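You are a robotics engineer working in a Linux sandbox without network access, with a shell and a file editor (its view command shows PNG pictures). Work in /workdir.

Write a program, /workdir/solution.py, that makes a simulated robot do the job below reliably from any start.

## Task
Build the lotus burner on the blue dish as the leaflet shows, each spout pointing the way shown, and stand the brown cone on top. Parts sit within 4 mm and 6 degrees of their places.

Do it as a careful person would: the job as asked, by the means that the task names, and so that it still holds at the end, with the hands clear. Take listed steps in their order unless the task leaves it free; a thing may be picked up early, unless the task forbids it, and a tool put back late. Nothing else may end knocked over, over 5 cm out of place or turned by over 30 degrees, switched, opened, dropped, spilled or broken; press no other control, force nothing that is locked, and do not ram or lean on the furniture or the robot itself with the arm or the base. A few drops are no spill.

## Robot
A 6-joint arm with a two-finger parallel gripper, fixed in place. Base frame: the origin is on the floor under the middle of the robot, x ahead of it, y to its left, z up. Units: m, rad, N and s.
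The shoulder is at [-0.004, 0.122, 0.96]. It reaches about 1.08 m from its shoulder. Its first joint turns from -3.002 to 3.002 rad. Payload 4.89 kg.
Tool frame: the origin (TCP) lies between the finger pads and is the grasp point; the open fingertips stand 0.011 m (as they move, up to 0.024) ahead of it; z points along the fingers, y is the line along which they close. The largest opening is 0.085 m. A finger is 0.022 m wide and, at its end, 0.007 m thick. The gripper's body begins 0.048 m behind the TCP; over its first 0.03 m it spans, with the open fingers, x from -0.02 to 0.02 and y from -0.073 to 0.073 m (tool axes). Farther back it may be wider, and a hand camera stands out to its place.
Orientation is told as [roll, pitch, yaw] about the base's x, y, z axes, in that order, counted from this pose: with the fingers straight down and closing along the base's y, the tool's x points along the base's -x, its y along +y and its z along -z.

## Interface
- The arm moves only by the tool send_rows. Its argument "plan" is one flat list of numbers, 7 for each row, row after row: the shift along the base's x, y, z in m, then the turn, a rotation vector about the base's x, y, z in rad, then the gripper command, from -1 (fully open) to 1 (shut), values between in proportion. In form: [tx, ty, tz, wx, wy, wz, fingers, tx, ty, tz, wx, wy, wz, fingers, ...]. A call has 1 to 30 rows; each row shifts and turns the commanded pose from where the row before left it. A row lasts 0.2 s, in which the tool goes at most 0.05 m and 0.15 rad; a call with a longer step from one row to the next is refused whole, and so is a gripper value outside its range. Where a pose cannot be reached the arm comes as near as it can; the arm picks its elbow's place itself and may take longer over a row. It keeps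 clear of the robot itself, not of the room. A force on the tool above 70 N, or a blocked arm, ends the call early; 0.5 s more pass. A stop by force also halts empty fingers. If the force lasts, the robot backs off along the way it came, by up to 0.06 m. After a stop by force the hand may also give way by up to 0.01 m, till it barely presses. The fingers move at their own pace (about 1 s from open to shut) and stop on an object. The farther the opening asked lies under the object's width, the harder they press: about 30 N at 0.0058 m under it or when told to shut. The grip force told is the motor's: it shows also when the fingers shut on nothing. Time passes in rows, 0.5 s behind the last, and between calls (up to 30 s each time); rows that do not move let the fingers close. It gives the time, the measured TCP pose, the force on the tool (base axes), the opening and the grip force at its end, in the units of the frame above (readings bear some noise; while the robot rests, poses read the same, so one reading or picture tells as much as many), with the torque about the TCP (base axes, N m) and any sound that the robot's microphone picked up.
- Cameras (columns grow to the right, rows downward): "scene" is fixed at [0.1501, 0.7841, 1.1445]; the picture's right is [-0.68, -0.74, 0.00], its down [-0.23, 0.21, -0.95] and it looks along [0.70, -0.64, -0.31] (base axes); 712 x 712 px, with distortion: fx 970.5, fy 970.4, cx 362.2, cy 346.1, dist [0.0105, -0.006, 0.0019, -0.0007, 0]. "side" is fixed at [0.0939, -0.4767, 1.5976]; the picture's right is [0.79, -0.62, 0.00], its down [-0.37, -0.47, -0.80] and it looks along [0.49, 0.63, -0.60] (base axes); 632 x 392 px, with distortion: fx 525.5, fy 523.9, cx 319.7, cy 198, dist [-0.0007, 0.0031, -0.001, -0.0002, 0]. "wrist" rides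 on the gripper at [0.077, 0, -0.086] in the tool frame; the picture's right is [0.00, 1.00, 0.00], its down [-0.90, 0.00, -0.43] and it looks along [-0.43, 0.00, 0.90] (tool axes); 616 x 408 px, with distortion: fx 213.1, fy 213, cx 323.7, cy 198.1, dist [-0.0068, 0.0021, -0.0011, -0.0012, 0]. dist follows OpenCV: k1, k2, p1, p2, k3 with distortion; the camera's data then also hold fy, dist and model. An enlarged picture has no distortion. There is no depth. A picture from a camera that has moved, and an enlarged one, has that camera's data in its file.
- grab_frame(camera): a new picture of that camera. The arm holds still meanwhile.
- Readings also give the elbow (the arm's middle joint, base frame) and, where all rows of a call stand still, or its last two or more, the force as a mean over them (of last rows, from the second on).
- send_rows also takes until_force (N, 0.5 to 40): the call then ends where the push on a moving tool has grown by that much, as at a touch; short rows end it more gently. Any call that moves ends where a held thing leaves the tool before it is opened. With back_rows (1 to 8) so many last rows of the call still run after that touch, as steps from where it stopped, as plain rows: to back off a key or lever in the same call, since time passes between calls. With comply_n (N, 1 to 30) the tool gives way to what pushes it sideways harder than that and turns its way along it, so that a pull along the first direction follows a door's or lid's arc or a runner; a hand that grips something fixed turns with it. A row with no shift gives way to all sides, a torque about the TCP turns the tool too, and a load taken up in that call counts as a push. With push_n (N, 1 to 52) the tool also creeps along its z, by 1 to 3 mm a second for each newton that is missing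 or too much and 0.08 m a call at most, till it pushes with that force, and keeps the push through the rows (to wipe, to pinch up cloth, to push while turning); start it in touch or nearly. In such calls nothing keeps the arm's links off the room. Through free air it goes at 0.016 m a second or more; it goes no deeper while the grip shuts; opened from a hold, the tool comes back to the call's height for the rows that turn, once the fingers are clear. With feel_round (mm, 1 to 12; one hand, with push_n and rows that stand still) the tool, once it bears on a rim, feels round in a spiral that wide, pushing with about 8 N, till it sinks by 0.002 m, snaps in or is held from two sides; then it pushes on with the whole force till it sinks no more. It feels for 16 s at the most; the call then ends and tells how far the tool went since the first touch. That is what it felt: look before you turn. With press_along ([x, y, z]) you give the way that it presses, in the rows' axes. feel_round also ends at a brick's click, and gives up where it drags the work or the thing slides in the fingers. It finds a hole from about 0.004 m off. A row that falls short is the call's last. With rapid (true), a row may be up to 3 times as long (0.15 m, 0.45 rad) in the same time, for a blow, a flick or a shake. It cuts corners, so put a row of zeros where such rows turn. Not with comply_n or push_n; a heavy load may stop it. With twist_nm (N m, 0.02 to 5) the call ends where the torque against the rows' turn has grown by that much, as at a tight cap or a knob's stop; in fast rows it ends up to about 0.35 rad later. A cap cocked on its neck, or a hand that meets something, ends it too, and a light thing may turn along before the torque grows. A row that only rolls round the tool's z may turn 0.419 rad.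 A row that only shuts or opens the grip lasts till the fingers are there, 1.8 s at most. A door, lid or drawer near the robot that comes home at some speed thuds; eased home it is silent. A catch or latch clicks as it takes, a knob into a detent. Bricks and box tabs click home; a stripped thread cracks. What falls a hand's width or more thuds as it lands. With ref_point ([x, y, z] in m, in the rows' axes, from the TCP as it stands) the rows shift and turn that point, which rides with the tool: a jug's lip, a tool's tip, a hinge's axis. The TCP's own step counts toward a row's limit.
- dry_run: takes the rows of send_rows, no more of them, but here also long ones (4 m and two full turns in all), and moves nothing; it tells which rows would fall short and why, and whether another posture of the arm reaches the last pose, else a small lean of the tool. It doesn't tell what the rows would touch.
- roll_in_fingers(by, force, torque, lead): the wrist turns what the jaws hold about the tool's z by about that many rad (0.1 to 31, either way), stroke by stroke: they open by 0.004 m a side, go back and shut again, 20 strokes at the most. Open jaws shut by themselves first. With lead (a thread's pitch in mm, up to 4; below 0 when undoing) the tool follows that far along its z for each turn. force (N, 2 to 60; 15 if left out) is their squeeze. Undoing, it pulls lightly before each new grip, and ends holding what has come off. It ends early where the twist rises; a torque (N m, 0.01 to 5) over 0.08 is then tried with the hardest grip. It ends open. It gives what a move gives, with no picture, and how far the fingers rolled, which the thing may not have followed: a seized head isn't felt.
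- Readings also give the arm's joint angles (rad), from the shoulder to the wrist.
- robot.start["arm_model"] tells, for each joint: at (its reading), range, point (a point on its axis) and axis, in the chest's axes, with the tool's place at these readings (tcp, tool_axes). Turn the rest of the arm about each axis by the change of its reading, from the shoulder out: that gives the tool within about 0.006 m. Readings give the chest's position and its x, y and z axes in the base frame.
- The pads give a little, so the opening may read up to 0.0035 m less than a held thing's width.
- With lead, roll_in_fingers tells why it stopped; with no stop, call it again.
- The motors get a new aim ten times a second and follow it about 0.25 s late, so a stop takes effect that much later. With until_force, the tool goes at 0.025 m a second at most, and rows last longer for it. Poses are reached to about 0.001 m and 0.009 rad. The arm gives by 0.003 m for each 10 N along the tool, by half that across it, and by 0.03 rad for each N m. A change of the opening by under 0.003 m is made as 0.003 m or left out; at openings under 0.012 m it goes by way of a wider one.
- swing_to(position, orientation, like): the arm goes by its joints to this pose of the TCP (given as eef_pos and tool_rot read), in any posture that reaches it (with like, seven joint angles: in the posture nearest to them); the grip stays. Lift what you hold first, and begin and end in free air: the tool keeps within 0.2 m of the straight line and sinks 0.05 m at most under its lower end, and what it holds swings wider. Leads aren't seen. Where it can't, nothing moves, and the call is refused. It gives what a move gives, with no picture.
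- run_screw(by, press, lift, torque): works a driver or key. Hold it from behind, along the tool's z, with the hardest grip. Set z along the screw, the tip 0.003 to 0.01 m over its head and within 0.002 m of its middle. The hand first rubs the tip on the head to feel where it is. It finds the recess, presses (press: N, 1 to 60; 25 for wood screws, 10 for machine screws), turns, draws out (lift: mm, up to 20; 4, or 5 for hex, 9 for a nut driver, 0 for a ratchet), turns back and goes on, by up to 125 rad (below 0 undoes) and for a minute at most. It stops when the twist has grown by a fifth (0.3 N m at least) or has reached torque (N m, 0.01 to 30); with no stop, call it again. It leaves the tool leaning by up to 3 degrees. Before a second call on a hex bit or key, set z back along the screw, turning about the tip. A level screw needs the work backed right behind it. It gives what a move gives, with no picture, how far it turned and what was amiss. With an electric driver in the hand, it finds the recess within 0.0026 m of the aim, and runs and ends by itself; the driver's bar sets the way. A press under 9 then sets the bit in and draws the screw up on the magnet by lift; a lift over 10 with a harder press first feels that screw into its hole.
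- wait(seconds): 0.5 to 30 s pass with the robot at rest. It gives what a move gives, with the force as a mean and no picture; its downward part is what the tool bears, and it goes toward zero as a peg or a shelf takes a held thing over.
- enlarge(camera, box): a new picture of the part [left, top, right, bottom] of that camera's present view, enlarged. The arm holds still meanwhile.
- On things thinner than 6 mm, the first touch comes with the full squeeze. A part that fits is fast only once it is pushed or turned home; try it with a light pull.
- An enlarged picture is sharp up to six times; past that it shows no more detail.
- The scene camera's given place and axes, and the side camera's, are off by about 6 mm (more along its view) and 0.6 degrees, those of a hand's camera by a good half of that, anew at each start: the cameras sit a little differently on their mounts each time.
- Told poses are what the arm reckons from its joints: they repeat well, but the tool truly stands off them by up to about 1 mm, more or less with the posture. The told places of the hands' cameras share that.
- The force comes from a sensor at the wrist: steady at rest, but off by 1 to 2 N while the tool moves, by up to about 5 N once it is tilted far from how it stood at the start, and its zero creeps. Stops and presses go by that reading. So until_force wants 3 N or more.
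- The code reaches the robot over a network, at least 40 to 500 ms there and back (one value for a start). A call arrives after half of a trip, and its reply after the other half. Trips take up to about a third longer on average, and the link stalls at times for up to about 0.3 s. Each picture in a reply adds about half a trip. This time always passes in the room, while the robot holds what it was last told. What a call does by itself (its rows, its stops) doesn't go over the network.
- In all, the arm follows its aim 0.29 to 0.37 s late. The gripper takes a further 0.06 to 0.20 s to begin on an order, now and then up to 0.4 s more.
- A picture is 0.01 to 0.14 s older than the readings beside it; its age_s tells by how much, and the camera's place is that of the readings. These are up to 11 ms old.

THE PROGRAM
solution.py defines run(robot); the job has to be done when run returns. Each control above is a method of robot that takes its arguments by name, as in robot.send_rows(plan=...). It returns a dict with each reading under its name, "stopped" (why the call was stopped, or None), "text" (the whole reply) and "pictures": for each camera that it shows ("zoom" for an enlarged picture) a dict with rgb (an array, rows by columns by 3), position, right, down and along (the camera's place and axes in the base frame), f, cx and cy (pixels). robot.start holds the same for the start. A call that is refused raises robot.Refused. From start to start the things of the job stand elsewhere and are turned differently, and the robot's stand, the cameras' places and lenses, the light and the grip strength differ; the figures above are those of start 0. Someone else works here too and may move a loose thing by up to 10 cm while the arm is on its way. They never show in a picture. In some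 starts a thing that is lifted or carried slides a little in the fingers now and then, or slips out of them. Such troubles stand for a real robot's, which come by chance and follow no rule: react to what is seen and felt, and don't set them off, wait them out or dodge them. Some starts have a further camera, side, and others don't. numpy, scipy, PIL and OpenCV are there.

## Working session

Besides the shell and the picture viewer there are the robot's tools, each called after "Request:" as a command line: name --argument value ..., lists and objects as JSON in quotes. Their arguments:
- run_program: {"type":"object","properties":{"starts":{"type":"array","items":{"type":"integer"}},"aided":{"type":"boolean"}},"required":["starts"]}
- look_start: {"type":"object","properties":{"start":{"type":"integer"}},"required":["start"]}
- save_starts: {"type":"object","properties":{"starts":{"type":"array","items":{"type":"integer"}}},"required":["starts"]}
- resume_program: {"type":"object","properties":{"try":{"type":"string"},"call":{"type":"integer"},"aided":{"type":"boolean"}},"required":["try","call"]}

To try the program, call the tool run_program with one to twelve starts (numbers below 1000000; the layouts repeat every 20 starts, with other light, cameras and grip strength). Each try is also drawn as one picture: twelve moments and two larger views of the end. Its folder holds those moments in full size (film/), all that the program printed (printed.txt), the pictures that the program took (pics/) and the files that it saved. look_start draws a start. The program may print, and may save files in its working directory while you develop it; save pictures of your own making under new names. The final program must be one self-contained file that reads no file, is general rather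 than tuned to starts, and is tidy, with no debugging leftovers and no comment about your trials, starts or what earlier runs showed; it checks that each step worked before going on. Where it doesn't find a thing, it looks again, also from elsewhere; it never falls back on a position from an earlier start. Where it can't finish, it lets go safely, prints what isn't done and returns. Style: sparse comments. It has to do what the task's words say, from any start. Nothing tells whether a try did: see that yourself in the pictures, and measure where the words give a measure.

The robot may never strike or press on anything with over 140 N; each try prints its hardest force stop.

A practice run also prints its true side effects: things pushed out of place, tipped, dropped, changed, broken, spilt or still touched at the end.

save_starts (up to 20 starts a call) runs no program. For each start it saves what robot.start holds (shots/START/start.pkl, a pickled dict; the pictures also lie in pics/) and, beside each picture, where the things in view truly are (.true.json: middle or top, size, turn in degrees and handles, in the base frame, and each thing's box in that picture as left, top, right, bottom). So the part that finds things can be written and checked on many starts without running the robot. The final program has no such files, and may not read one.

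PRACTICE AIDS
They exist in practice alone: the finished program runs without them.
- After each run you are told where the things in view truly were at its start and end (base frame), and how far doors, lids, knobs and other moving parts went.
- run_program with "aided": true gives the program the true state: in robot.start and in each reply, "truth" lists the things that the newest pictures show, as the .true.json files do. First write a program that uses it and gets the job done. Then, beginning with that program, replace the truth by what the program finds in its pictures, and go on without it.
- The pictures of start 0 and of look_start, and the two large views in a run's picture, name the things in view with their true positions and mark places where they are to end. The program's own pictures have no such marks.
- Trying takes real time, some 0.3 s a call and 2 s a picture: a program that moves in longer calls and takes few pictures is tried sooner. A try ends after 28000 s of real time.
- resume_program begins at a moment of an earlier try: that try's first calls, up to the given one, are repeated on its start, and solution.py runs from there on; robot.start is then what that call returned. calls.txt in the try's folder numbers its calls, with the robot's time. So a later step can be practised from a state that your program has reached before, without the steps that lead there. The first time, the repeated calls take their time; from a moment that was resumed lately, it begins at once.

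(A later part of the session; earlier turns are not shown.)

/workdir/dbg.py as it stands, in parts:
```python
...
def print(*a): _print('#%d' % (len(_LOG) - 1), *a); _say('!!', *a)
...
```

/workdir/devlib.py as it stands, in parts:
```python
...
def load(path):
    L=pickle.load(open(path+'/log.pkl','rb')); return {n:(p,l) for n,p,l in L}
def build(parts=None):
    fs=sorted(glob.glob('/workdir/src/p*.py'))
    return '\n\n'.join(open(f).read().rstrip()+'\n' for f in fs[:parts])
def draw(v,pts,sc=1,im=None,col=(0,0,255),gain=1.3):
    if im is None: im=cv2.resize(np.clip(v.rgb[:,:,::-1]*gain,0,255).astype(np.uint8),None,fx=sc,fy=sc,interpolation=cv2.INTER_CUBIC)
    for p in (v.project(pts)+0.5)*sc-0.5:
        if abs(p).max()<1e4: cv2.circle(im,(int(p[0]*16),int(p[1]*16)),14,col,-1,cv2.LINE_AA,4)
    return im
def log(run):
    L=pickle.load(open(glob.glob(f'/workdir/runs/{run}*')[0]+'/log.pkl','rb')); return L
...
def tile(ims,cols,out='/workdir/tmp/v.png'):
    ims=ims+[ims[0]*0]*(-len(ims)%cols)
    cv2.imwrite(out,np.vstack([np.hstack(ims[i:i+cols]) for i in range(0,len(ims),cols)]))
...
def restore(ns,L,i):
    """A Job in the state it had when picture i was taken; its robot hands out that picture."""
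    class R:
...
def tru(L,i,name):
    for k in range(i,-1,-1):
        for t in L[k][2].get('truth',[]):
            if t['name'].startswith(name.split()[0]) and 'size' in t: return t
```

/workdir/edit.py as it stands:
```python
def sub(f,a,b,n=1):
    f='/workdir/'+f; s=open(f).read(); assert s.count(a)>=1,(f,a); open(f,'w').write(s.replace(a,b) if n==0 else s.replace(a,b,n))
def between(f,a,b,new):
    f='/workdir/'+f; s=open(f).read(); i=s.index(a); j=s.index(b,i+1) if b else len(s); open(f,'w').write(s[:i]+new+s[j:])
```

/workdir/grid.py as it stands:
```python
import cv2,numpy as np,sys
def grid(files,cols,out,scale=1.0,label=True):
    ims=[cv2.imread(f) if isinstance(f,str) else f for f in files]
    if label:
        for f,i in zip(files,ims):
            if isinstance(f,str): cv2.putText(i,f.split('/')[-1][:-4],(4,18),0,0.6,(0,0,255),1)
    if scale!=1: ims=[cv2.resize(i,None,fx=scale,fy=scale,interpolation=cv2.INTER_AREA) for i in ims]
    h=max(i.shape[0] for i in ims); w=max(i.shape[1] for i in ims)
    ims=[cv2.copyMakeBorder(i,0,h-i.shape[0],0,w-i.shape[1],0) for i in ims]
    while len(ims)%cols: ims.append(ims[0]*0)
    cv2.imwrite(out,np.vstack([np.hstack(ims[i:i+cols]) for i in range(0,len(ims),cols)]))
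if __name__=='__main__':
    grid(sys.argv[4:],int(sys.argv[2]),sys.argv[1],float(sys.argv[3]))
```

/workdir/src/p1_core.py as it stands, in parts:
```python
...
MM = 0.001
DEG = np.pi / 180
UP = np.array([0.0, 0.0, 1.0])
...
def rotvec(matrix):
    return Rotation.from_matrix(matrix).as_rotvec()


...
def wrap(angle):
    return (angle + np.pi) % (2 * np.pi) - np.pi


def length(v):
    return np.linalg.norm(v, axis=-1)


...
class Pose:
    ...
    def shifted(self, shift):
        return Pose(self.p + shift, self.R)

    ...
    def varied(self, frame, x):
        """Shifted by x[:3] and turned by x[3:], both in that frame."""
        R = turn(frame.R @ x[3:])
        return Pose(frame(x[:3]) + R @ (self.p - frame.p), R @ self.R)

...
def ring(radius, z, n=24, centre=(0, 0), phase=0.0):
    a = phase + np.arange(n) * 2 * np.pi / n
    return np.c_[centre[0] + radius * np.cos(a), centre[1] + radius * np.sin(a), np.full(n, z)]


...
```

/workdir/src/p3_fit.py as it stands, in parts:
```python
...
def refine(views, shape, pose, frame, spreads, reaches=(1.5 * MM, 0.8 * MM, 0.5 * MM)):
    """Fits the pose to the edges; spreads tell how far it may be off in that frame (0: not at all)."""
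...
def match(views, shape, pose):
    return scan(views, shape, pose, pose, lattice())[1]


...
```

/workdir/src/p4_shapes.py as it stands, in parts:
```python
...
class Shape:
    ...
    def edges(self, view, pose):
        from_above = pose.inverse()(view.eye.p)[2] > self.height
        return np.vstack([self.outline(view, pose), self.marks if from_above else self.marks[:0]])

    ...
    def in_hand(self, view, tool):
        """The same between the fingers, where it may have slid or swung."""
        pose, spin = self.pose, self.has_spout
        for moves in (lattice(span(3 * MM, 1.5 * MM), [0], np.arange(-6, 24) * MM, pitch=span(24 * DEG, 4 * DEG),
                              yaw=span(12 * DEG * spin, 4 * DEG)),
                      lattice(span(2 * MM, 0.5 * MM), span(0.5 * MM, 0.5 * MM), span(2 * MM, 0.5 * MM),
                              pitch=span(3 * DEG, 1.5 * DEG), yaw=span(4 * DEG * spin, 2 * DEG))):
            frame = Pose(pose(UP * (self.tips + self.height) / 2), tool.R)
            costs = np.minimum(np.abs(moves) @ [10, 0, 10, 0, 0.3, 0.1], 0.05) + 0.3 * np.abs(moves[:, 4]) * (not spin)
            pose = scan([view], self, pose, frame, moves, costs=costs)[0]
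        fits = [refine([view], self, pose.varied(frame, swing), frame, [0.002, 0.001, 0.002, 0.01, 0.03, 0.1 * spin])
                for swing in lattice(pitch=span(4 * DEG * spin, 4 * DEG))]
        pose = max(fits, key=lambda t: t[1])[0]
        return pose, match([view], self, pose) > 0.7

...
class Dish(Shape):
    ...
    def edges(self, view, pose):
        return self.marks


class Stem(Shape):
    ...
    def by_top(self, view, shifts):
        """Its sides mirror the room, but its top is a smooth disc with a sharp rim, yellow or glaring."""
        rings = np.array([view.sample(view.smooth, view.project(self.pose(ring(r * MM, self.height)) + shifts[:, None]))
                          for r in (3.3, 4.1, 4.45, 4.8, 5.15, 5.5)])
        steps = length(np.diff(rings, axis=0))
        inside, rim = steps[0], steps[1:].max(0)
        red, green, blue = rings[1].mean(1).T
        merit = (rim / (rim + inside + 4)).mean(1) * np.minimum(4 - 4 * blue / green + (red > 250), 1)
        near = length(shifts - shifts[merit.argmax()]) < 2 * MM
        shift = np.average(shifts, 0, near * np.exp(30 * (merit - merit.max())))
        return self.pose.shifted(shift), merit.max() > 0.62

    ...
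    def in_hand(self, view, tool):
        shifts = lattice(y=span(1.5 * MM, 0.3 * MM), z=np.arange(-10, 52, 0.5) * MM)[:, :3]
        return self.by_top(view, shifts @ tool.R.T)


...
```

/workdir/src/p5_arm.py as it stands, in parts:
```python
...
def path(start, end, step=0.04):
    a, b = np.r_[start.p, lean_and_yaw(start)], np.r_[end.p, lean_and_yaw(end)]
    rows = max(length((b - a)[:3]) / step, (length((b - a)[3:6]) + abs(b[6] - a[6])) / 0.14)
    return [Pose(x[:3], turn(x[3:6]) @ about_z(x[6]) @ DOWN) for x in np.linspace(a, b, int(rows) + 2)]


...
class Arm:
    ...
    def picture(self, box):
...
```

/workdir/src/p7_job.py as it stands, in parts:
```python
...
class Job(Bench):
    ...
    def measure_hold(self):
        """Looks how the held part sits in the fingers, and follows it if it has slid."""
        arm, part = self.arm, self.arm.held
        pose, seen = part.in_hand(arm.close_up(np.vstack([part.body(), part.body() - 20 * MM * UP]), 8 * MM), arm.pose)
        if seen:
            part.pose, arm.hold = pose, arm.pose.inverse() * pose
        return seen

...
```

```bash
cd /workdir; sed -n '/#19[5-9]/,/#240/p' runs/024_start158/detail.txt | cut -c1-170; echo; sed -n '/#17[0-9]/,/#195/p' runs/024_start167/detail.txt | cut -c1-170; cat reg.py
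```

```text
#199   hold True 0.88 0.58 foot [-1.18 -0.31  0.44] rot [-0.11 -0.57  0.71] w 0.0444 vs truth [-0.7  0.2 -1.6] -0.5
#201   dish True 0.98 [-0.38 -0.21 -0.06]
#202   sight long stem True 0.62 0.98 [-0.02 -0.25] 0.0 vs truth [ 0.4  0.1 -0.5] 
#203   hold True 0.9 0.83 foot [ 0.11 -0.04 -0.03] rot [-0.03  0.14 -0.53] w 0.0444 vs truth [-0.   0.1 -0.9] -0.5
#205 !! hold pink bowl True [-0.11 -0.13  0.4 ] [0.05 0.06 3.35]
#205   hold True 0.91 0.65 foot [-0.11 -0.13  0.4 ] rot [0.05 0.06 3.35] w 0.0444 vs truth [-0.8 -0.1 -1.4] -3.9
#211 !! hold pink bowl True [-0.31  0.09  0.13] [-0.1  -2.14 -2.17]
#211   hold True 0.92 0.66 foot [-0.31  0.09  0.13] rot [-0.1  -2.14 -2.17] w 0.0444 vs truth [ 0.1  0.3 -2.1] -1.9
#214   feel False [ 0.2  -0.45 -0.98] F [0.0, -0.5, 1.0]
#218   sight pink bowl True 0.95 0.71 [-0.27  0.11] 5.3 vs truth [ 0.3 -1.3 -0.5] 3.5
#218 !! the pink bowl does not sit right
#232   sight pink bowl True 0.98 0.94 [-0.36  0.71] 1.4 vs truth [-0.2 -0.9 -0.5] -0.4
#234   sight pink bowl True 0.97 0.95 [0.1 0. ] -0.3 vs truth [-0.1 -0.9 -0.5] -0.7
#236   sight pink bowl True 0.95 0.95 [-0.09  0.3 ] 0.9 vs truth [-0.1 -0.6 -0.5] 0.3
#236 survey [('bro', [654.0, 231.0])] ['leaflet', 'rack']
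#237 grasp brown cone ('yaw', -98, 'lean', 0, 'in part', 0) room 12.0
#237 grasp brown cone ('yaw', -98, 'lean', 0, 'in part', 0) room 12.0
#239 grasp brown cone ('yaw', -98, 'lean', 0, 'in part', 0) room 12.0
#241   sight brown cone True 0.99 0.68 [-0.23 -0.14] 0.0 vs truth [-0.8 -0.3 -0.5] 
#245   sight brown cone True 0.96 0.68 [-0.16  0.12] 0.0 vs truth [-1.  -0.2 -0.5] 
#251   hold True 0.99 0.72 foot [ 0.29 -0.44 -1.32] rot [ 0.    0.59 -0.  ] w 0.0184 vs truth [-0.4 -0.3  0.4] 
#253   dish True 1.0 [-0.42 -0.14 -0.  ]
#254   sight pink bowl True 0.96 0.88 [ 0.   -0.53] -0.2 vs truth [-0.2 -0.7 -0.5] 0.0
#255   hold True 1.0 0.75 foot [0.15 0.02 0.34] rot [-0.18  0.47  0.  ] w 0.0184 vs truth [-0.8 -0.1  0.4] 
#257   hold True 0.95 0.77 foot [-0.41  0.51  0.13] rot [-0.01  0.18  0.  ] w 0.018 vs truth [-0.6 -0.7 -0.2] 
#263   hold True 0.98 0.78 foot [-0.06 -0.19  0.62] rot [ 0.03  0.52 -0.  ] w 0.018 vs truth [ 0.  -0.9 -0.1] 
#267   feel False [0.49 0.31 0.45] F [0.2, 0.3, 0.6]
#271   sight brown cone True 0.95 0.67 [-0.64 -1.14] 0.0 vs truth [ 0.  -1.6 -0.5] 
#271 PLACED brown cone [ 0.34 -0.5   0.    0.    0.   89.82] t 450.1
#273   dish True 1.0 [0.22 0.06 0.08]
#274   sight green bowl True 0.96 0.93 [0.83 0.31] 0.5 vs truth [-0.8  0.4 -0.5] 0.5
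#275   sight yellow bowl True 0.95 0.94 [-0.54  0.54] 0.4 vs truth [-0.9  0.5 -0.5] 0.6
#276   sight pink bowl True 0.96 0.88 [-0.23 -0.36] -0.5 vs truth [-0.5 -1.3 -0.5] -0.4
#277   sight brown cone True 0.91 0.68 [-0.7   0.14] 0.0 vs truth [-0.6 -1.6 -0.5] 
#280 !! The burner is built.
#280 !! TRUE sho 1.0, med 0.0, lon 1.0, gre 0.9/1, yel 0.3/1, pin 1.0/2, bro 1.4
#280 !! cpu 57 calls 281

#171   sight yellow bowl True 0.95 0.82 [ 0.12 -0.26] -0.0 vs truth [-0.1 -0.7 -0.1] -0.2
#175   sight yellow bowl True 0.93 0.81 [-0.31  0.14] 0.0 vs truth [-0.4 -0.6 -0.1] -0.1
#180   hold True 0.89 0.76 foot [ 0.1  -0.51  0.39] rot [-0.02  0.49  0.23] w 0.0504 vs truth [-0.4 -0.5 -0.8] -0.4
#182   dish True 0.98 [ 0.17 -0.4   0.01]
#183   sight medium stem True 0.73 0.75 [ 0.45 -0.41] 0.0 vs truth [ 0.6 -0.7 -0.1] 
#184   hold True 0.85 0.57 foot [-1.42  0.16  0.41] rot [-0.29 -2.39 -0.99] w 0.0504 vs truth [ 0.  -0.4 -1.6] 0.6
#186 !! hold yellow bowl True [-0.13  0.03 -0.18] [0.19 1.81 3.43]
#186   hold True 0.79 0.55 foot [-0.13  0.03 -0.18] rot [0.19 1.81 3.43] w 0.0504 vs truth [-0.3 -0.4 -0.6] -2.8
#189   hold True 0.81 0.56 foot [-0.27  0.08  0.79] rot [ 0.17 -0.26  0.02] w 0.0504 vs truth [ 0.6 -1.  -1.9] -2.4
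#192   feel False [ 0.43  0.12 -1.31] F [-0.4, 1.0, 0.7]
#196   sight yellow bowl True 0.94 0.83 [-0.9   0.14] 2.4 vs truth [-0.3 -0.8 -0.1] 0.0
#196 PLACED yellow bowl [ 0.15 -0.27  0.    0.    0.    2.39] t 293.3
#197 grasp pink bowl ('yaw', -58, 'lean', 0, 'in part', 0) room 12.0
#197 grasp pink bowl ('yaw', -32, 'lean', 0, 'in part', 0) room 11.9
#199 grasp pink bowl ('yaw', -32, 'lean', 0, 'in part', 0) room 11.9
#201   sight pink bowl True 0.94 0.88 [-0.08  0.1 ] -0.1 vs truth [ 0.4 -0.5 -0.1] -0.2
#208   sight pink bowl True 0.95 0.82 [-0.28 -0.11] 0.2 vs truth [ 0.1 -0.6 -0.1] -0.1
#214   hold True 0.9 0.51 foot [-0.53 -0.6   0.5 ] rot [ 0.15 -0.48 -0.28] w 0.0443 vs truth [ 0.9 -1.1 -1. ] 0.2
#216   dish True 0.95 [ 0.21  0.11 -0.01]
#217   sight long stem True 0.62 0.73 [ 0.04 -0.4 ] 0.0 vs truth [-0.2 -0.8 -0.1] 
#218   hold True 0.91 0.68 foot [-0.44  0.42 -0.06] rot [-0.07 -0.2   0.74] w 0.0443 vs truth [ 0.3 -1.2 -0.4] -0.4
#220   hold True 0.92 0.71 foot [0.07 0.02 0.01] rot [-0.04  0.02  0.07] w 0.0443 vs truth [-0.3 -1.8 -0.5] -0.9
#226   hold True 0.93 0.74 foot [ 0.11 -0.46  0.17] rot [ 0.11 -0.05 -0.05] w 0.0443 vs truth [-0.1 -1.2 -1.3] -0.9
#230   feel False [-0.38  0.27 -0.53] F [-0.2, 1.0, 0.9]
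#234   sight pink bowl True 0.95 0.87 [0.36 0.01] 1.1 vs truth [-0.2 -1.6 -0.1] 0.2
#234 PLACED pink bowl [-0.08 -0.08  0.    0.    0.    1.02] t 345.3
#235 grasp brown cone ('yaw', -67, 'lean', 0, 'in part', 0) room 12.0
#235 grasp brown cone ('yaw', -67, 'lean', 0, 'in part', 0) room 12.0
#237 grasp brown cone ('yaw', -67, 'lean', 0, 'in part', 0) room 12.0
#239   sight brown cone True 0.97 0.7 [ 0.52 -0.87] 0.0 vs truth [ 0.5 -1.7 -0.1] 
#245   sight brown cone True 0.98 0.68 [-0.26  0.11] 0.0 vs truth [ 0.2 -1.6 -0.1] 
#253   hold True 0.98 0.62 foot [-0.22 -0.28 -0.34] rot [ 0.32 -0.16 -0.  ] w 0.0181 vs truth [ 0.4 -1.5  0.3] 
#256   dish True 0.96 [-0.22 -0.19  0.03]
#257   sight pink bowl True 0.96 0.9 [ 0.12 -0.21] -0.7 vs truth [-0.3 -1.5 -0.1] -0.4
#258   hold True 0.98 0.7 foot [ 0.22 -0.12  0.32] rot [0.2  0.23 0.  ] w 0.0181 vs truth [ 0.9 -1.5 -0.5] 
#260   hold True 0.97 0.7 foot [ 0.17  0.19 -0.3 ] rot [ 0.09  0.14 -0.  ] w 0.0181 vs truth [ 0.7 -1.4 -0.2] 
#263   hold True 0.94 0.73 foot [-0.17 -0.09  0.05] rot [ 0.16  0.09 -0.  ] w 0.0181 vs truth [ 0.1 -1.5  0.6] 
#266   feel False [ 0.68 -0.38  0.87] F [-0.1, 0.0, 1.2]
#270   sight brown cone True 0.95 0.68 [ 0.44 -0.18] 0.0 vs truth [ 0.8 -1.1 -0.1] 
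#270 PLACED brown cone [ 0.8   1.1   0.    0.    0.   85.12] t 392.7
#272   dish True 1.0 [ 0.18  0.15 -0.03]
#273   sight green bowl True 0.98 0.88 [0.43 0.13] -0.2 vs truth [-0.1 -0.7 -0.1] -0.6
#274   sight yellow bowl True 0.96 0.92 [0.01 0.11] 0.2 vs truth [-0.2  0.2 -0.1] 0.2
#275   sight pink bowl True 0.95 0.9 [-0.2  0. ] 0.4 vs truth [-0.3 -0.7 -0.1] 0.0
#276   sight brown cone True 0.91 0.67 [0.34 1.44] 0.0 vs truth [ 1.3  0.2 -0.1] 
#279 !! The burner is built.
#279 !! TRUE sho 0.6, med 0.6, lon 0.6, gre 0.7/1, yel 0.9/3, pin 0.7/1, bro 0.6
#279 !! cpu 54 calls 280
"""offline regression of sight / measure_hold over logged pictures"""
import sys,re,time
from devlib import *
from multiprocessing import Pool
exec(build())
def err(part,t):
    c=part.pose(UP*(0.042 if 'cone' in part.name else part.height)/2+np.array([0.006*part.has_spout,0,0]))
    return (c-t['centre'])*1000, (wrap(part.pose.heading-t['yaw']*DEG)/DEG if part.has_spout else 0.0)
def one(d):
    cv2.setNumThreads(1)
    L=pickle.load(open(d+'/log.pkl','rb')); out=[]
    for l in open(d+'/detail.txt'):
        m=re.match(r'#(\d+)\s+(sight (\w+ \w+)|hold) (True|False)',l)
        if not m: continue
        i=int(m[1])
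        if 'snap' not in L[i][2]: continue
        kind='sight' if m[3] else 'hold'
        if kind not in sys.argv: continue
        j=restore(globals(),L,i); part=[p for p in j.parts if p.name==m[3]][0] if m[3] else j.arm.held
        if "cone" in sys.argv and "cone" not in part.name: continue
        t=tru(L,i,part.name)
        if t is None or part.pose is None: continue
        before=err(part,t); t0=time.time(); h=part.pose
        r=j.sight(part) if m[3] else j.measure_hold()
        e=err(part,t)
        out.append((d[-12:],i,kind,part.name,bool(r),before,e,part.pose.tilt/DEG-t.get('tilt',0),time.time()-t0))
    return out
if __name__=='__main__':
    ds=[d for a in sys.argv[1:] if a[0]=='0' for d in sorted(glob.glob(f'runs/{a}*')) if os.path.exists(d+'/detail.txt') and os.path.exists(d+'/log.pkl')]
    with Pool(2) as p: R=sum(p.map(one,ds,1),[])
    for r in R:
        if not r[4] or length(r[6][0])>2.8 or abs(r[6][1])>2.5 or abs(r[7])>2.5: print(*r[:5],'before',r[5][0].round(1),round(r[5][1]),'after',r[6][0].round(1),round(r[6][1],1),'dtilt',round(r[7],1))
    for k in ('sight','hold'):
        for n in ('stem','bowl','cone'):
            q=[r for r in R if r[2]==k and n in r[3] and r[4]]
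            if q: print(k,n,len(q),'pos med/95',np.percentile([length(r[6][0]) for r in q],[50,95]),'yaw',np.percentile([abs(r[6][1]) for r in q],[50,95]),'tilt',np.percentile([abs(r[7]) for r in q],[50,95]),'t',round(np.mean([r[8] for r in q]),2))
```

```bash
cd /workdir && cat > t1.py <<'E'
from devlib import *
exec(build())
ims=[]
for r,i in (('024_start158',205),('024_start158',211),('024_start167',186),('024_start159',181),('024_start168',37),('024_start172',232)):
    L=log(r); j=restore(globals(),L,i); part=j.arm.held; v=j.arm.picture([0,0,1,1])
    pose,ok=part.in_hand(v,j.arm.pose); print(r,i,ok,match([v],part,pose),match([v],part,part.pose),(pose.p-part.pose.p)*1000)
    im=draw(v,pose(part.edges(v,pose)[:,:3]),gain=1.0)
    ims+= [im]
tile(ims,2)
E
python3 t1.py
```

```text
024_start158 205 True 0.9063995185939745 0.9013274445559809 [ 0.08  0.15 -0.4 ]
024_start158 211 True 0.9162344474058884 0.9090589022232315 [-0.21  0.25 -0.13]
024_start167 186 True 0.794070852852856 0.7905225366822088 [ 0.1  -0.09  0.17]
024_start159 181 True 0.8687882763998849 0.5588279975088019 [ 0.38 -0.38  4.3 ]
024_start168 37 False 0.776832337341001 0.9976552128791809 [ -0.49   0.68 -12.29]
024_start172 232 True 0.9739476026490678 0.8354520003000895 [-0.3   1.67  3.85]
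```

View /workdir/tmp/v.png

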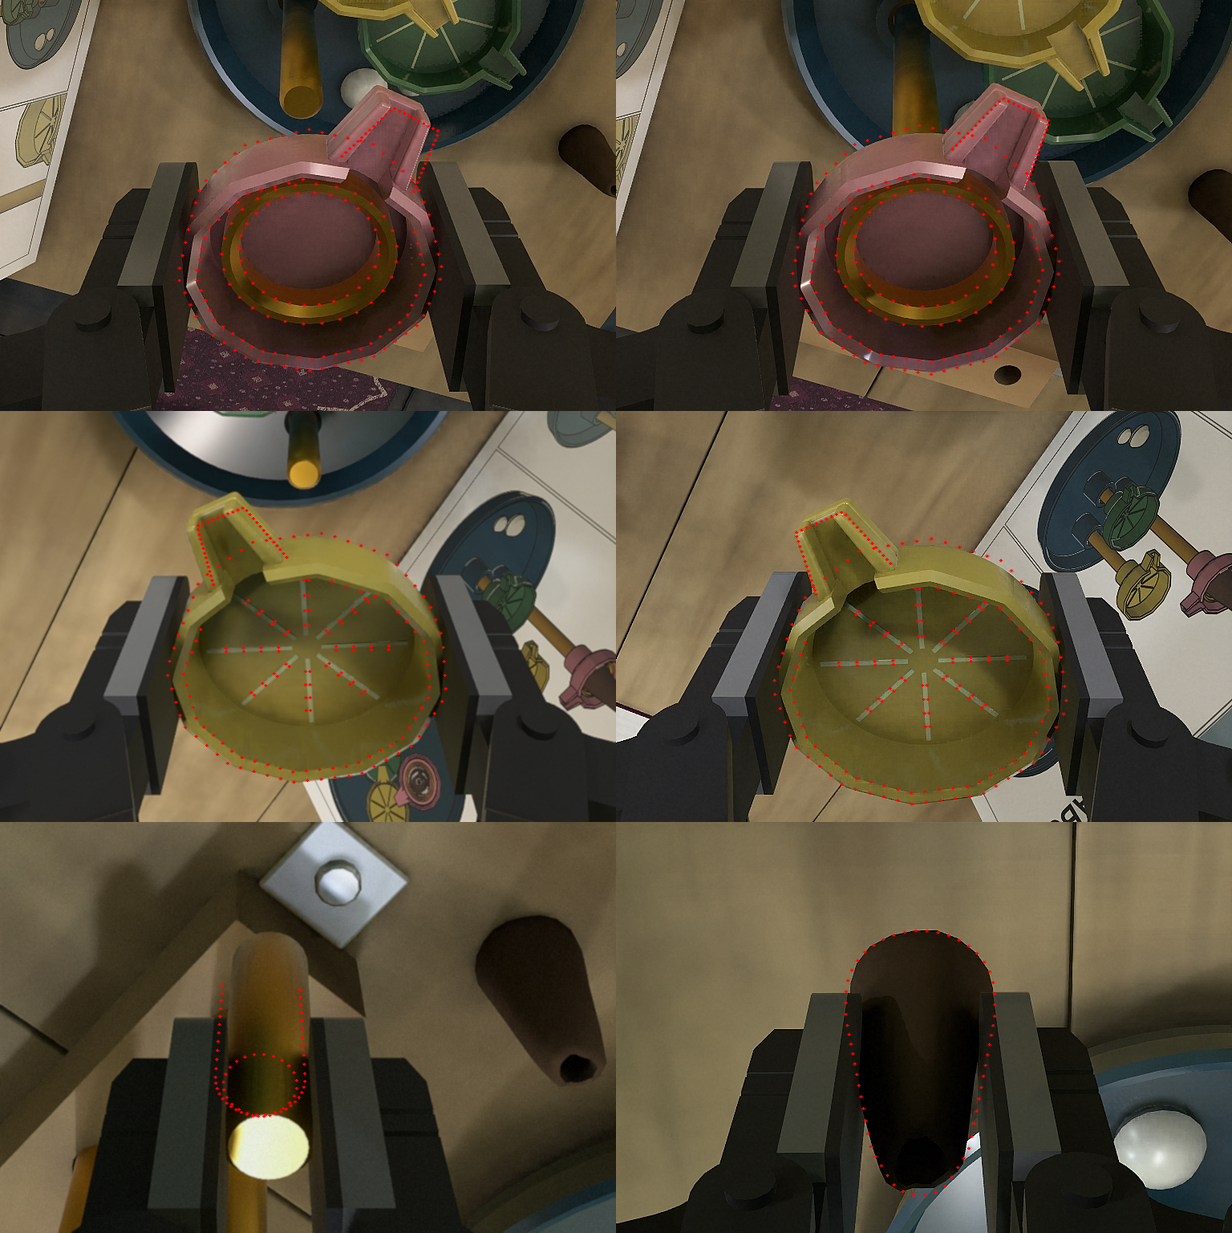

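```bash
cd /workdir && cat > chain_data.py <<'E'
"""caches the in-hand pictures of each carry"""
import re
from devlib import *
exec(build())
out=[]
for d in sorted(glob.glob('runs/01[378]*')+glob.glob('runs/02[04]*')):
    if not os.path.exists(d+'/log.pkl'): continue
    L=pickle.load(open(d+'/log.pkl','rb')); cur=None
    for l in open(d+'/detail.txt'):
        if re.match(r'#\d+ grasp',l): cur=None
        m=re.match(r'#(\d+)\s+hold (True|False)',l)
        if not m: continue
        i=int(m[1]); j=restore(globals(),L,i); part=j.arm.held
        if cur is None: cur=[]; out.append((d[5:],part.name,{0:L[0]},cur))
        k=max(k for k in range(i) if 'eef_pos' in L[k][2])
        s=dict(L[i][2]['snap']); s['fixtures']={}
        cur.append((i,(L[k][0],{}, {a:b for a,b in L[k][2].items() if a not in('truth','text')},{}),(L[i][0],{}, {'snap':s},L[i][3]),tru(L,i,part.name)))
    for o in out:
        if o[0]==d[5:]: o[2][0]=(L[0][0],{},{a:b for a,b in L[0][2].items() if a not in('truth','text')},{'wrist':L[0][3]['wrist']})
for n in ('bowl','stem','cone'): pickle.dump([o for o in out if n in o[1]],open('/tmp/chain_%s.pkl'%n,'wb'))
print(len(out))
E
python3 chain_data.py; ls -la /tmp/chain*; cat > chain.py <<'E'
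import sys
from devlib import *
from multiprocessing import Pool
src=build()
for a,b in zip(sys.argv[2::2],sys.argv[3::2]):
    assert a in src,a; src=src.replace(a,b)
exec(src)
D=pickle.load(open('/tmp/chain_%s.pkl'%sys.argv[1],'rb'))
def err(part,pose,t):
    c=pose(UP*(0.042 if 'cone' in part.name else part.height)/2+np.array([0.006*part.has_spout,0,0]))
    return np.r_[(c-t['centre'])*1000, wrap(pose.heading-t['yaw']*DEG)/DEG*part.has_spout, pose.tilt/DEG, t.get('tilt',0)]
def one(n):
    cv2.setNumThreads(1); d,name,L0,cur=D[n]; hold=first=None; out=[]
    for i,a,b,t in cur:
        j=restore(globals(),[L0[0],a,b],2); part=j.arm.held
        if hold is None: hold=first=j.arm.hold
        j.arm.hold=hold; part.pose=j.arm.pose*hold
        ok=j.measure_hold(); hold=j.arm.hold
        out.append((d,name,i,ok,err(part,j.arm.pose*first,t),err(part,part.pose,t),rotvec(hold.R@first.R.T)/DEG,(hold.p-first.p)*1000))
    return out
if __name__=='__main__':
    with Pool(2) as p: R=sum(p.map(one,range(len(D))),[])
    pickle.dump(R,open('/tmp/chain_out.pkl','wb'))
    A=np.array([r[4] for r in R]); B=np.array([r[5] for r in R]); P=(50,90,99,100)
    print(len(R),'unseen',[(r[0],r[2]) for r in R if not r[3]])
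    for n,X in (('open loop',A),('measured',B)): print(n,'xy',np.percentile(length(X[:,:2]),P),'z',np.percentile(abs(X[:,2]),P),'yaw',np.percentile(abs(X[:,3]),P))
    still=abs(A[:,2])<1.5
    print('still: pitch change',np.percentile([abs(r[6][1]) for r,s in zip(R,still) if s],P),'foot x',np.percentile([abs(r[7][0]) for r,s in zip(R,still) if s],P))
E
time python3 chain.py bowl; python3 - <<'E'
import pickle,numpy as np
np.set_printoptions(suppress=True,precision=1,linewidth=170)
for r in pickle.load(open('/tmp/chain_out.pkl','rb')):
    if abs(r[4][3])>2 or np.linalg.norm(r[4][:3])>2.8: print(*r[:3],r[4],r[5][:4],r[6])
E
```

```text
298
-rw-r--r-- 1 agent agent 182645054 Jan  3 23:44 /tmp/chain_bowl.pkl
-rw-r--r-- 1 agent agent  67907989 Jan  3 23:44 /tmp/chain_cone.pkl
-rw-r--r-- 1 agent agent 174010899 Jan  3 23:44 /tmp/chain_stem.pkl
507 unseen []
open loop xy [1.04 1.84 2.59 4.15] z [ 0.58  3.25  9.79 10.48] yaw [0.27 0.63 1.39 2.07]
measured xy [0.93 1.52 2.01 2.39] z [0.58 1.26 1.86 2.08] yaw [0.37 0.78 1.83 3.87]
still: pitch change [0.28 0.87 2.71 3.02] foot x [0.42 1.13 1.55 2.28]
013_start121 pink bowl 244 [-0.4 -1.7  3.3 -0.5  0.5  4. ] [-0.6 -1.3 -0.3 -0.3] [-0.2  3.3 -0.2]
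013_start121 pink bowl 246 [-0.3 -1.   3.5  0.1  3.3  1. ] [-0.6 -1.2 -0.2  0.2] [-0.3  3.3 -0.2]
013_start121 pink bowl 252 [-0.3 -1.3  3.6 -0.4  3.6  0. ] [-0.3 -1.4  0.  -0.3] [-0.2  3.2 -0.1]
013_start122 yellow bowl 178 [ 0.2  0.3 10.1 -0.1  0.4  2. ] [ 0.6  0.2  1.6 -0.3] [-0.4 -1.2  0.2]
013_start122 yellow bowl 180 [ 0.1 -0.1  9.7 -0.2  1.2  1. ] [ 0.3  0.2  1.2 -0.5] [-0.5 -1.   0.3]
013_start122 yellow bowl 183 [ 0.5 -0.2  9.3 -0.2  1.3  1. ] [ 0.4 -0.1  1.1 -0.5] [-0.6 -1.   0.3]
013_start122 pink bowl 208 [ 1.  -2.   3.   0.4  0.1  3. ] [ 0.6 -1.   0.4 -0.4] [0.1 2.8 0.7]
013_start122 pink bowl 210 [ 0.9 -1.7  2.8 -0.4  2.8  0. ] [ 0.8 -1.2  0.1 -0.8] [0.1 2.8 0.5]
013_start122 pink bowl 213 [ 1.3 -2.   3.1 -0.4  2.8  0. ] [ 1.2 -1.6  0.1 -0.8] [0.1 2.8 0.4]
017_start138 pink bowl 217 [ 0.5 -1.8  2.6  0.2  0.2  6. ] [-0.1 -0.4 -1.6  0.7] [ 0.1 -7.2 -0.4]
017_start138 pink bowl 219 [ 0.4 -1.9  2.7 -0.3  8.1  2. ] [ 0.  -0.6 -1.9 -0.9] [ 0.1 -7.   0.7]
017_start138 pink bowl 223 [-0.8 -1.7  2.7 -0.2  7.   1. ] [-0.6 -0.5 -1.6  0.7] [ 0.1 -6.9 -0.9]
017_start141 green bowl 148 [ 1.3  2.2  1.3 -0.6  0.1  0. ] [ 0.4  1.8  0.2 -0.5] [-0.4 -0.2 -0.1]
017_start141 green bowl 158 [-2.3  1.6  1.6 -0.3  0.7  0. ] [-1.6  0.8  1.  -0.2] [-0.4 -0.1 -0.1]
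017_start141 yellow bowl 190 [-1.4  1.9  1.6 -0.1  0.7  0. ] [-1.2  1.   1.  -0.2] [-0.5  0.2  0.1]
017_start141 yellow bowl 192 [-1.5  1.6  2.2 -0.1  0.8  1. ] [-1.5  1.1  1.9 -0.3] [-0.6  0.2  0.2]
017_start141 yellow bowl 196 [-1.5  2.1  1.9 -0.1  0.8  1. ] [-1.5  1.   1.7 -0.3] [-0.7  0.1  0.2]
017_start141 pink bowl 220 [ 0.5  1.3  1.9 -2.1  0.   0. ] [ 0.1  1.   1.4 -0.7] [-0.1 -0.3 -1.3]
017_start141 pink bowl 227 [-0.6  0.3  1.9 -2.   0.9  1. ] [ 0.2  0.8  1.1 -0.7] [-0.1 -0.5 -1.3]
017_start144 green bowl 154 [-3.1  0.1  8.4 -0.3  0.6  7. ] [-0.8  0.5  0.8 -0.7] [ 0.1 -7.   0.3]
017_start144 green bowl 156 [-2.  -0.4  8.1  0.   7.7  1. ] [-1.  -0.2  0.2 -0.2] [ 0.2 -7.4  0.5]
017_start144 green bowl 163 [-2.3 -0.2  8.7  0.1  7.4  0. ] [-1.2  0.3  0.9 -0.3] [ 0.3 -7.6  0.5]
017_start146 green bowl 135 [-2.1 -0.4 10.5  0.8  0.   4. ] [-0.7  0.2 -0.5 -0. ] [ 0.2 -4.1  0.8]
017_start146 green bowl 139 [-1.3  0.1  9.7  0.4  4.3  0. ] [-0.9  0.4 -0.8 -0.4] [ 0.2 -4.3  0.8]
017_start146 green bowl 141 [-1.  -0.  10.5 -0.1  4.2  0. ] [-0.9  0.7 -0.6 -0.9] [ 0.3 -4.4  0.8]
017_start146 green bowl 148 [-1.3 -0.2  9.7 -0.1  4.2  0. ] [-0.8  0.2 -0.8 -0.8] [ 0.2 -4.3  0.7]
017_start148 yellow bowl 221 [-0.9  1.5  3.8 -0.5  0.8  5. ] [-0.3  1.  -0.4 -0.4] [-0.3 -3.9 -0.1]
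017_start148 yellow bowl 223 [-0.8  0.9  3.5 -0.4  3.5  1. ] [-0.6  1.  -0.6 -0.6] [-0.3 -3.9  0.1]
017_start148 yellow bowl 226 [-0.8  1.4  4.5 -0.5  3.9  0. ] [-0.9  1.4  0.2 -0.6] [-0.3 -4.   0.1]
018_start145 pink bowl 321 [ 0.1 -1.   3.4 -0.2  0.6  3. ] [ 0.4 -1.6 -1.6 -0.7] [0.3 2.1 0.5]
018_start145 pink bowl 323 [-0.2 -0.7  3.7  0.2  2.1  0. ] [ 0.2 -1.  -1.3 -0.2] [0.3 2.  0.5]
018_start145 pink bowl 326 [ 0.5 -0.6  3.6  0.2  2.1  0. ] [ 0.8 -0.9 -1.5 -0.2] [0.3 2.1 0.4]
018_start148 green bowl 143 [ 0.4 -1.3  2.5 -0.3  0.   3. ] [-0.3 -0.6 -1.  -0.4] [ 0.1 -3.   0.1]
018_start148 green bowl 147 [-2.1  1.1  6.4 -0.6  2.9  2. ] [-1.3  1.  -0.1 -0.7] [ 0.2 -5.2  0.1]
018_start148 green bowl 150 [-0.8 -0.3  6.4 -0.1 12.   7. ] [-1.3 -0.  -0.   0.5] [-0.1 -4.8 -0.5]
018_start148 yellow bowl 216 [-1.4  1.3  5.1 -0.4  0.4  5. ] [-1.   0.8  0.1 -0.5] [-0.4 -4.6  0.2]
018_start148 yellow bowl 218 [-0.2  0.9  5.3  0.7  4.6  0. ] [-0.6  1.1 -0.   0.2] [-0.5 -4.6  0.4]
018_start148 yellow bowl 222 [-0.3  0.7  5.5  0.7  4.6  0. ] [-0.3  1.   0.1  0.2] [-0.4 -4.7  0.4]
020_start151 pink bowl 206 [-0.4 -0.6  3.6  0.3  0.6  2. ] [-0.6 -0.3  0.5  0.2] [-0.1 -3.3  0.1]
020_start151 pink bowl 208 [-0.1 -0.6  3.2  0.2  3.4  1. ] [-0.2 -0.6  0.3  0.2] [-0.1 -3.1  0. ]
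020_start151 pink bowl 213 [ 0.3 -1.   2.8  0.2  2.7  0. ] [ 0.2 -0.7  0.   0.3] [-0.1 -3.  -0. ]
020_start153 green bowl 133 [-1.8  0.2  3.6 -0.   0.4  3. ] [-0.7  0.7  0.2 -0.3] [ 0.  -3.7  0.2]
020_start153 green bowl 135 [-1.5 -0.2  4.1  0.2  3.8  0. ] [-0.4  0.   0.5  0.1] [ 0.  -3.6  0.2]
020_start153 green bowl 141 [-2.   0.1  3.4  0.2  3.3  0. ] [-1.   0.5 -0.1  0.1] [ 0.  -3.5  0.1]
020_start155 yellow bowl 179 [-0.8  1.4  5.2 -0.1  0.4  7. ] [-0.   0.4 -0.9 -0.4] [-0.3 -6.5  0.3]
020_start155 yellow bowl 181 [-1.5  2.   4.6  0.6  6.8  0. ] [-1.2  1.4 -0.4  0.2] [-0.7 -6.2  0.1]
020_start155 yellow bowl 185 [-0.7  1.9  5.  -0.   6.2  0. ] [-0.4  1.1 -0.3 -0.3] [-0.8 -6.4  0.1]
020_start156 pink bowl 210 [ 0.1 -0.8  3.2  0.1  1.   5. ] [ 0.5 -0.7 -0.2  0.5] [ 0.1  3.6 -0.4]
020_start156 pink bowl 212 [ 0.5 -1.5  3.6  0.1  3.8  1. ] [ 0.6 -1.5  0.3  0.5] [ 0.2  3.6 -0.3]
020_start156 pink bowl 215 [ 0.8 -0.5  2.9  0.1  3.8  0. ] [ 0.8 -0.5 -0.2  0.5] [ 0.2  3.6 -0.4]
020_start162 yellow bowl 181 [-0.6  2.  -2.4 -0.2  3.   0. ] [ 0.5  1.5 -1.5 -0.6] [-0.1  2.9  0.3]
020_start163 green bowl 171 [-2.2  0.4  3.2 -0.3  0.3  4. ] [-1.6  0.4  0.7 -0.3] [-0.1 -2.8  0. ]
020_start163 green bowl 173 [-1.3  0.5  3.2 -0.3  3.1  1. ] [-0.6  0.1  0.9 -0.4] [ 0.1 -2.8  0.1]
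020_start163 green bowl 177 [-4.   1.   7.4 -0.3  2.9  5. ] [-0.5 -0.2  0.7 -0.5] [ 0.2 -7.9  0.2]
024_start157 yellow bowl 182 [-1.3  1.2 -3.6  0.   2.6  4. ] [-0.2 -0.4  0.3  0. ] [-0.4  6.3  0.1]
024_start157 yellow bowl 186 [-1.3  0.7 -3.9 -0.7  6.1  1. ] [-0.3 -1.1 -0.4 -0.8] [-0.5  6.3 -0. ]
024_start157 pink bowl 212 [ 0.5 -1.2  3.8  0.5  0.   1. ] [ 0.  -1.1 -0.1  0.4] [ 0.2 -0.7  0.1]
024_start157 pink bowl 217 [ 0.2 -1.2  4.1  0.1  0.7  1. ] [ 0.2 -1.3  0.3 -0.6] [ 0.3 -0.5  0.7]
024_start157 pink bowl 219 [ 0.2 -1.7  3.6  0.3  0.3  0. ] [ 0.3 -1.6 -0.2 -0.2] [ 0.4 -0.5  0.5]
024_start157 pink bowl 222 [ 0.6 -1.1  3.6 -0.1  1.1  1. ] [ 0.6 -0.9  0.2 -0.6] [ 0.3 -0.2  0.5]
024_start158 green bowl 131 [-0.7  0.5  8.7 -0.5  0.1  0. ] [-0.6  0.2 -0.6 -1. ] [ 0.3 -1.   0.4]
024_start158 green bowl 135 [-0.3 -0.4  8.6 -0.1  1.2  1. ] [ 0.1 -0.3 -1.1 -0.3] [ 0.3 -0.6  0.3]
024_start158 green bowl 137 [-0.5 -0.4  9.7 -0.6  1.   1. ] [-0.4 -0.6 -1.  -0.8] [ 0.1 -0.5  0.2]
024_start158 green bowl 141 [-0.7 -0.5 10.  -0.6  0.7  0. ] [-0.7 -0.3 -0.8 -0.9] [ 0.2 -0.8  0.3]
024_start159 yellow bowl 181 [-1.7  1.7 -2.2  0.1  0.2  4. ] [-1.3  1.9  1.  -0.4] [-0.2 -3.6  0.5]
024_start159 yellow bowl 183 [-1.6  1.4 -2.1  0.1  3.6  0. ] [-1.1  1.2  1.1 -0.3] [-0.4 -3.7  0.3]
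024_start159 yellow bowl 186 [-1.4  2.  -1.6  0.1  4.1  0. ] [-1.2  2.   1.8 -0.3] [-0.6 -3.6  0.4]
024_start165 green bowl 137 [-0.8  0.3 10.3  0.7  0.   0. ] [-0.2  0.2 -0.2  0. ] [-0.2 -0.6  0.7]
024_start165 green bowl 141 [-0.7 -0.1  9.8  0.   0.7  1. ] [-0.5  0.4 -0.1 -0.5] [-0.4 -0.3  0.6]
024_start165 green bowl 143 [-1.3  0.1  9.5  0.6  0.5  0. ] [-1.   0.5 -0.6 -0. ] [-0.3  0.1  0.6]
024_start165 green bowl 147 [-0.9 -0.4  9.8  0.1  0.5  0. ] [-0.9  0.1 -0.6 -0.5] [-0.2 -0.3  0.6]
024_start165 yellow bowl 202 [ 0.5 -0.2  7.6  0.6  0.   1. ] [ 0.3 -1.5 -0.6  0.4] [0.3 0.  0.2]
024_start165 yellow bowl 207 [-0.6 -0.5  7.2  0.9  0.5  1. ] [-0.8  0.3 -0.7  0.2] [0.6 0.3 0.7]
024_start165 yellow bowl 209 [-0.7 -1.2  6.7  0.3  0.9  0. ] [-1.1 -0.4 -1.  -0.1] [0.8 0.9 0.4]
024_start165 yellow bowl 215 [-0.8 -0.   6.9 -0.2  0.9  0. ] [-1.2  0.6 -1.  -0.9] [0.9 0.6 0.7]
real	3m44.773s
user	6m29.079s
sys	0m49.972s
```

```bash
cd /workdir; python3 - <<'E'
from edit import *
sub('src/p4_shapes.py','''            costs = np.minimum(np.abs(moves) @ [10, 0, 10, 0, 0.3, 0.1], 0.05) + 0.3 * np.abs(moves[:, 4]) * (not spin)
''','''            costs = np.minimum(np.abs(moves) @ [10, 0, 10, 0, 0.3, 0], 0.05)
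            costs += np.abs(moves[:, 4:]) @ [0.3 * (not spin), 0.6]
''')
sub('src/p4_shapes.py','''        fits = [refine([view], self, pose.varied(frame, swing), frame, [0.002, 0.001, 0.002, 0.01, 0.03, 0.1 * spin])
''','''        fits = [refine([view], self, pose.varied(frame, swing), frame, [0.002, 0.001, 0.002, 0.01, 0.03, 0.004 * spin])
''')
E
time python3 chain.py bowl
```

```text
507 unseen []
open loop xy [1.04 1.84 2.59 4.15] z [ 0.58  3.25  9.79 10.48] yaw [0.27 0.63 1.39 2.07]
measured xy [0.93 1.53 1.98 2.38] z [0.58 1.23 1.7  1.89] yaw [0.32 0.7  1.45 3.65]
still: pitch change [0.28 0.83 2.85 3.04] foot x [0.39 1.07 1.58 2.24]
real	3m49.907s
user	6m38.977s
sys	0m49.067s
```

```bash
cd /workdir && time python3 chain.py stem; python3 chain.py stem "5.15, 5.5)" "5.15, 5.5, 5.85)"; cat top_chk.py | head -30
```

```text
514 unseen [('024_start168', 37)]
open loop xy [0.59 1.04 1.69 2.55] z [ 0.43  1.38 16.31 25.26] yaw [0. 0. 0. 0.]
measured xy [0.56 1.03 1.67 2.43] z [0.43 1.19 2.1  2.56] yaw [0. 0. 0. 0.]
still: pitch change [0. 0. 0. 0.] foot x [0. 0. 0. 0.]
514 unseen [('024_start168', 37)]
open loop xy [0.59 1.04 1.69 2.55] z [ 0.43  1.38 16.31 25.26] yaw [0. 0. 0. 0.]
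measured xy [0.55 1.03 1.69 2.43] z [0.44 1.19 2.1  2.55] yaw [0. 0. 0. 0.]
still: pitch change [0. 0. 0. 0.] foot x [0. 0. 0. 0.]
from devlib import *
from multiprocessing import Pool
exec(build())
R=pickle.load(open('/tmp/tops.pkl','rb'))
def f(r):
    cv2.setNumThreads(1)
    p=dict(r['pic']); p['rgb']=cv2.imdecode(p['rgb'],1); v=View(p,r['mount']); tool=Pose(*r['tool'])
    for low, high in hand_boxes(r['width'], r['width'])[:4]:
        corners = block([0, low[1] + MM, low[2]], high + MM, 1.0); v.hand += [tool(corners), tool(corners * [1, -1, 1])]
    v.hide([])
    part=Stem('s',r['h']/MM); part.pose=Pose(*r['pose'])
    if r['held']:
        q,ok=part.in_hand(v,tool)
        q2=refine([v],part,q,Pose(q.p,tool.R),[0,0.001,0.001,0,0,0],(0.6*MM,0.4*MM))[0]
        return ok,[np.r_[tool.inverse()(x(UP*r['h'])),(x.p-part.pose.p-r['e'])@tool.R]*1000 for x in (part.pose,q,q2)]
    q0,ok=part.by_top(v, lattice(span(12 * MM, 0.4 * MM), span(12 * MM, 0.4 * MM))[:, :3]); q,ok=part.standing(v)
    return ok,[(x.p-part.pose.p-r['e'])*1000 for x in (q0,q)]
if __name__=='__main__':
    with Pool(2) as p: X=p.map(f,R,20)
    H=[(r,x) for r,x in zip(R,X) if r['held'] and r['up']]
    print('hold not seen',[(r['run'],r['i']) for r,x in H if not x[0]])
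    print('hold off',[(r['run'],r['i'],x[1][1][3:].round(1).tolist()) for r,x in H if length(x[1][1][3:])>3 and '012_start133' not in r['run']])
    for k,n in enumerate(('old','new','refined')):
        d=np.array([b[1][1][k][:3]-a[1][1][k][:3] for a,b in zip(H,H[1:]) if a[0]['run']==b[0]['run'] and b[0]['i']-a[0]['i']<9]); d=d[abs(d[:,2])<2.5]
        e=np.array([x[1][k] for r,x in H]); e=e[length(e[:,3:])<3]
        print(n,'step sd',d.std(0),'y mean/sd',e[:,1].mean().round(2),e[:,1].std().round(2),'err mean',e[:,3:].mean(0),'sd',e[:,3:].std(0))
    S=[(r,x) for r,x in zip(R,X) if not r['held']]
    there=lambda r: r['up'] and length(r['e'])<0.011
    print('missed',[(r['run'],r['i']) for r,x in S if there(r) and not x[0]]); print('false',[(r['run'],r['i'],x[1][1].round(1).tolist()) for r,x in S if x[0] and length(x[1][1])>2.6])
    for k in (0,1): print(np.percentile([length(x[1][k][:2]) for r,x in S if x[0] and there(r)],[50,95]))
real	0m11.337s
user	0m19.641s
sys	0m1.118s
```

```bash
cd /workdir && cat > t1.py <<'E'
from devlib import *
exec(build().replace("        near = length(shifts","        global DBG; DBG=(merit,rings,shifts,rim,inside)\n        near = length(shifts"))
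L=log('024_start168'); j=restore(globals(),L,37); part=j.arm.held; v=j.arm.picture([0,0,1,1])
pose,ok=part.in_hand(v,j.arm.pose); m,rings,sh,rim,ins=DBG
near=np.where(length(sh)<0.002)[0]; k=near[m[near].argmax()]
print(m.max(),m[k],sh[k]*1000); print(rings[:,k].mean(1)); print(rim[k].round(),ins[k].round())
im=draw(v,np.vstack([part.pose.shifted(sh[k])(ring(r*MM,part.height)) for r in (3.3,4.1,5.5)]),sc=4,gain=1.0); cv2.imwrite('tmp/v.png',im[1050:1550,800:1400])
import pickle
for r in pickle.load(open('/tmp/chain_out.pkl','rb'))[:0]: pass
E
python3 t1.py
```

```text
0.58239603 0.41752926 [-0.17  0.24  0.5 ]
[[247.2  248.93 225.84]
 [234.3  233.45 204.37]
 [212.42 209.67 179.78]
 [192.99 187.23 154.7 ]
 [167.75 158.78 122.73]
 [133.89 121.64  81.08]]
[188. 128. 141. 176. 162. 194. 104.  66.  68.  98. 180. 169. 127. 108. 133.  99.  85. 108. 100. 150. 203. 208. 202. 208.] [  2.   1.   1.   2.   1.  19.  99. 156. 159. 150.  72.  25.  12.   4.   1.   1.   1.   3.   6.   5.   5.   4.   3.   2.]
```

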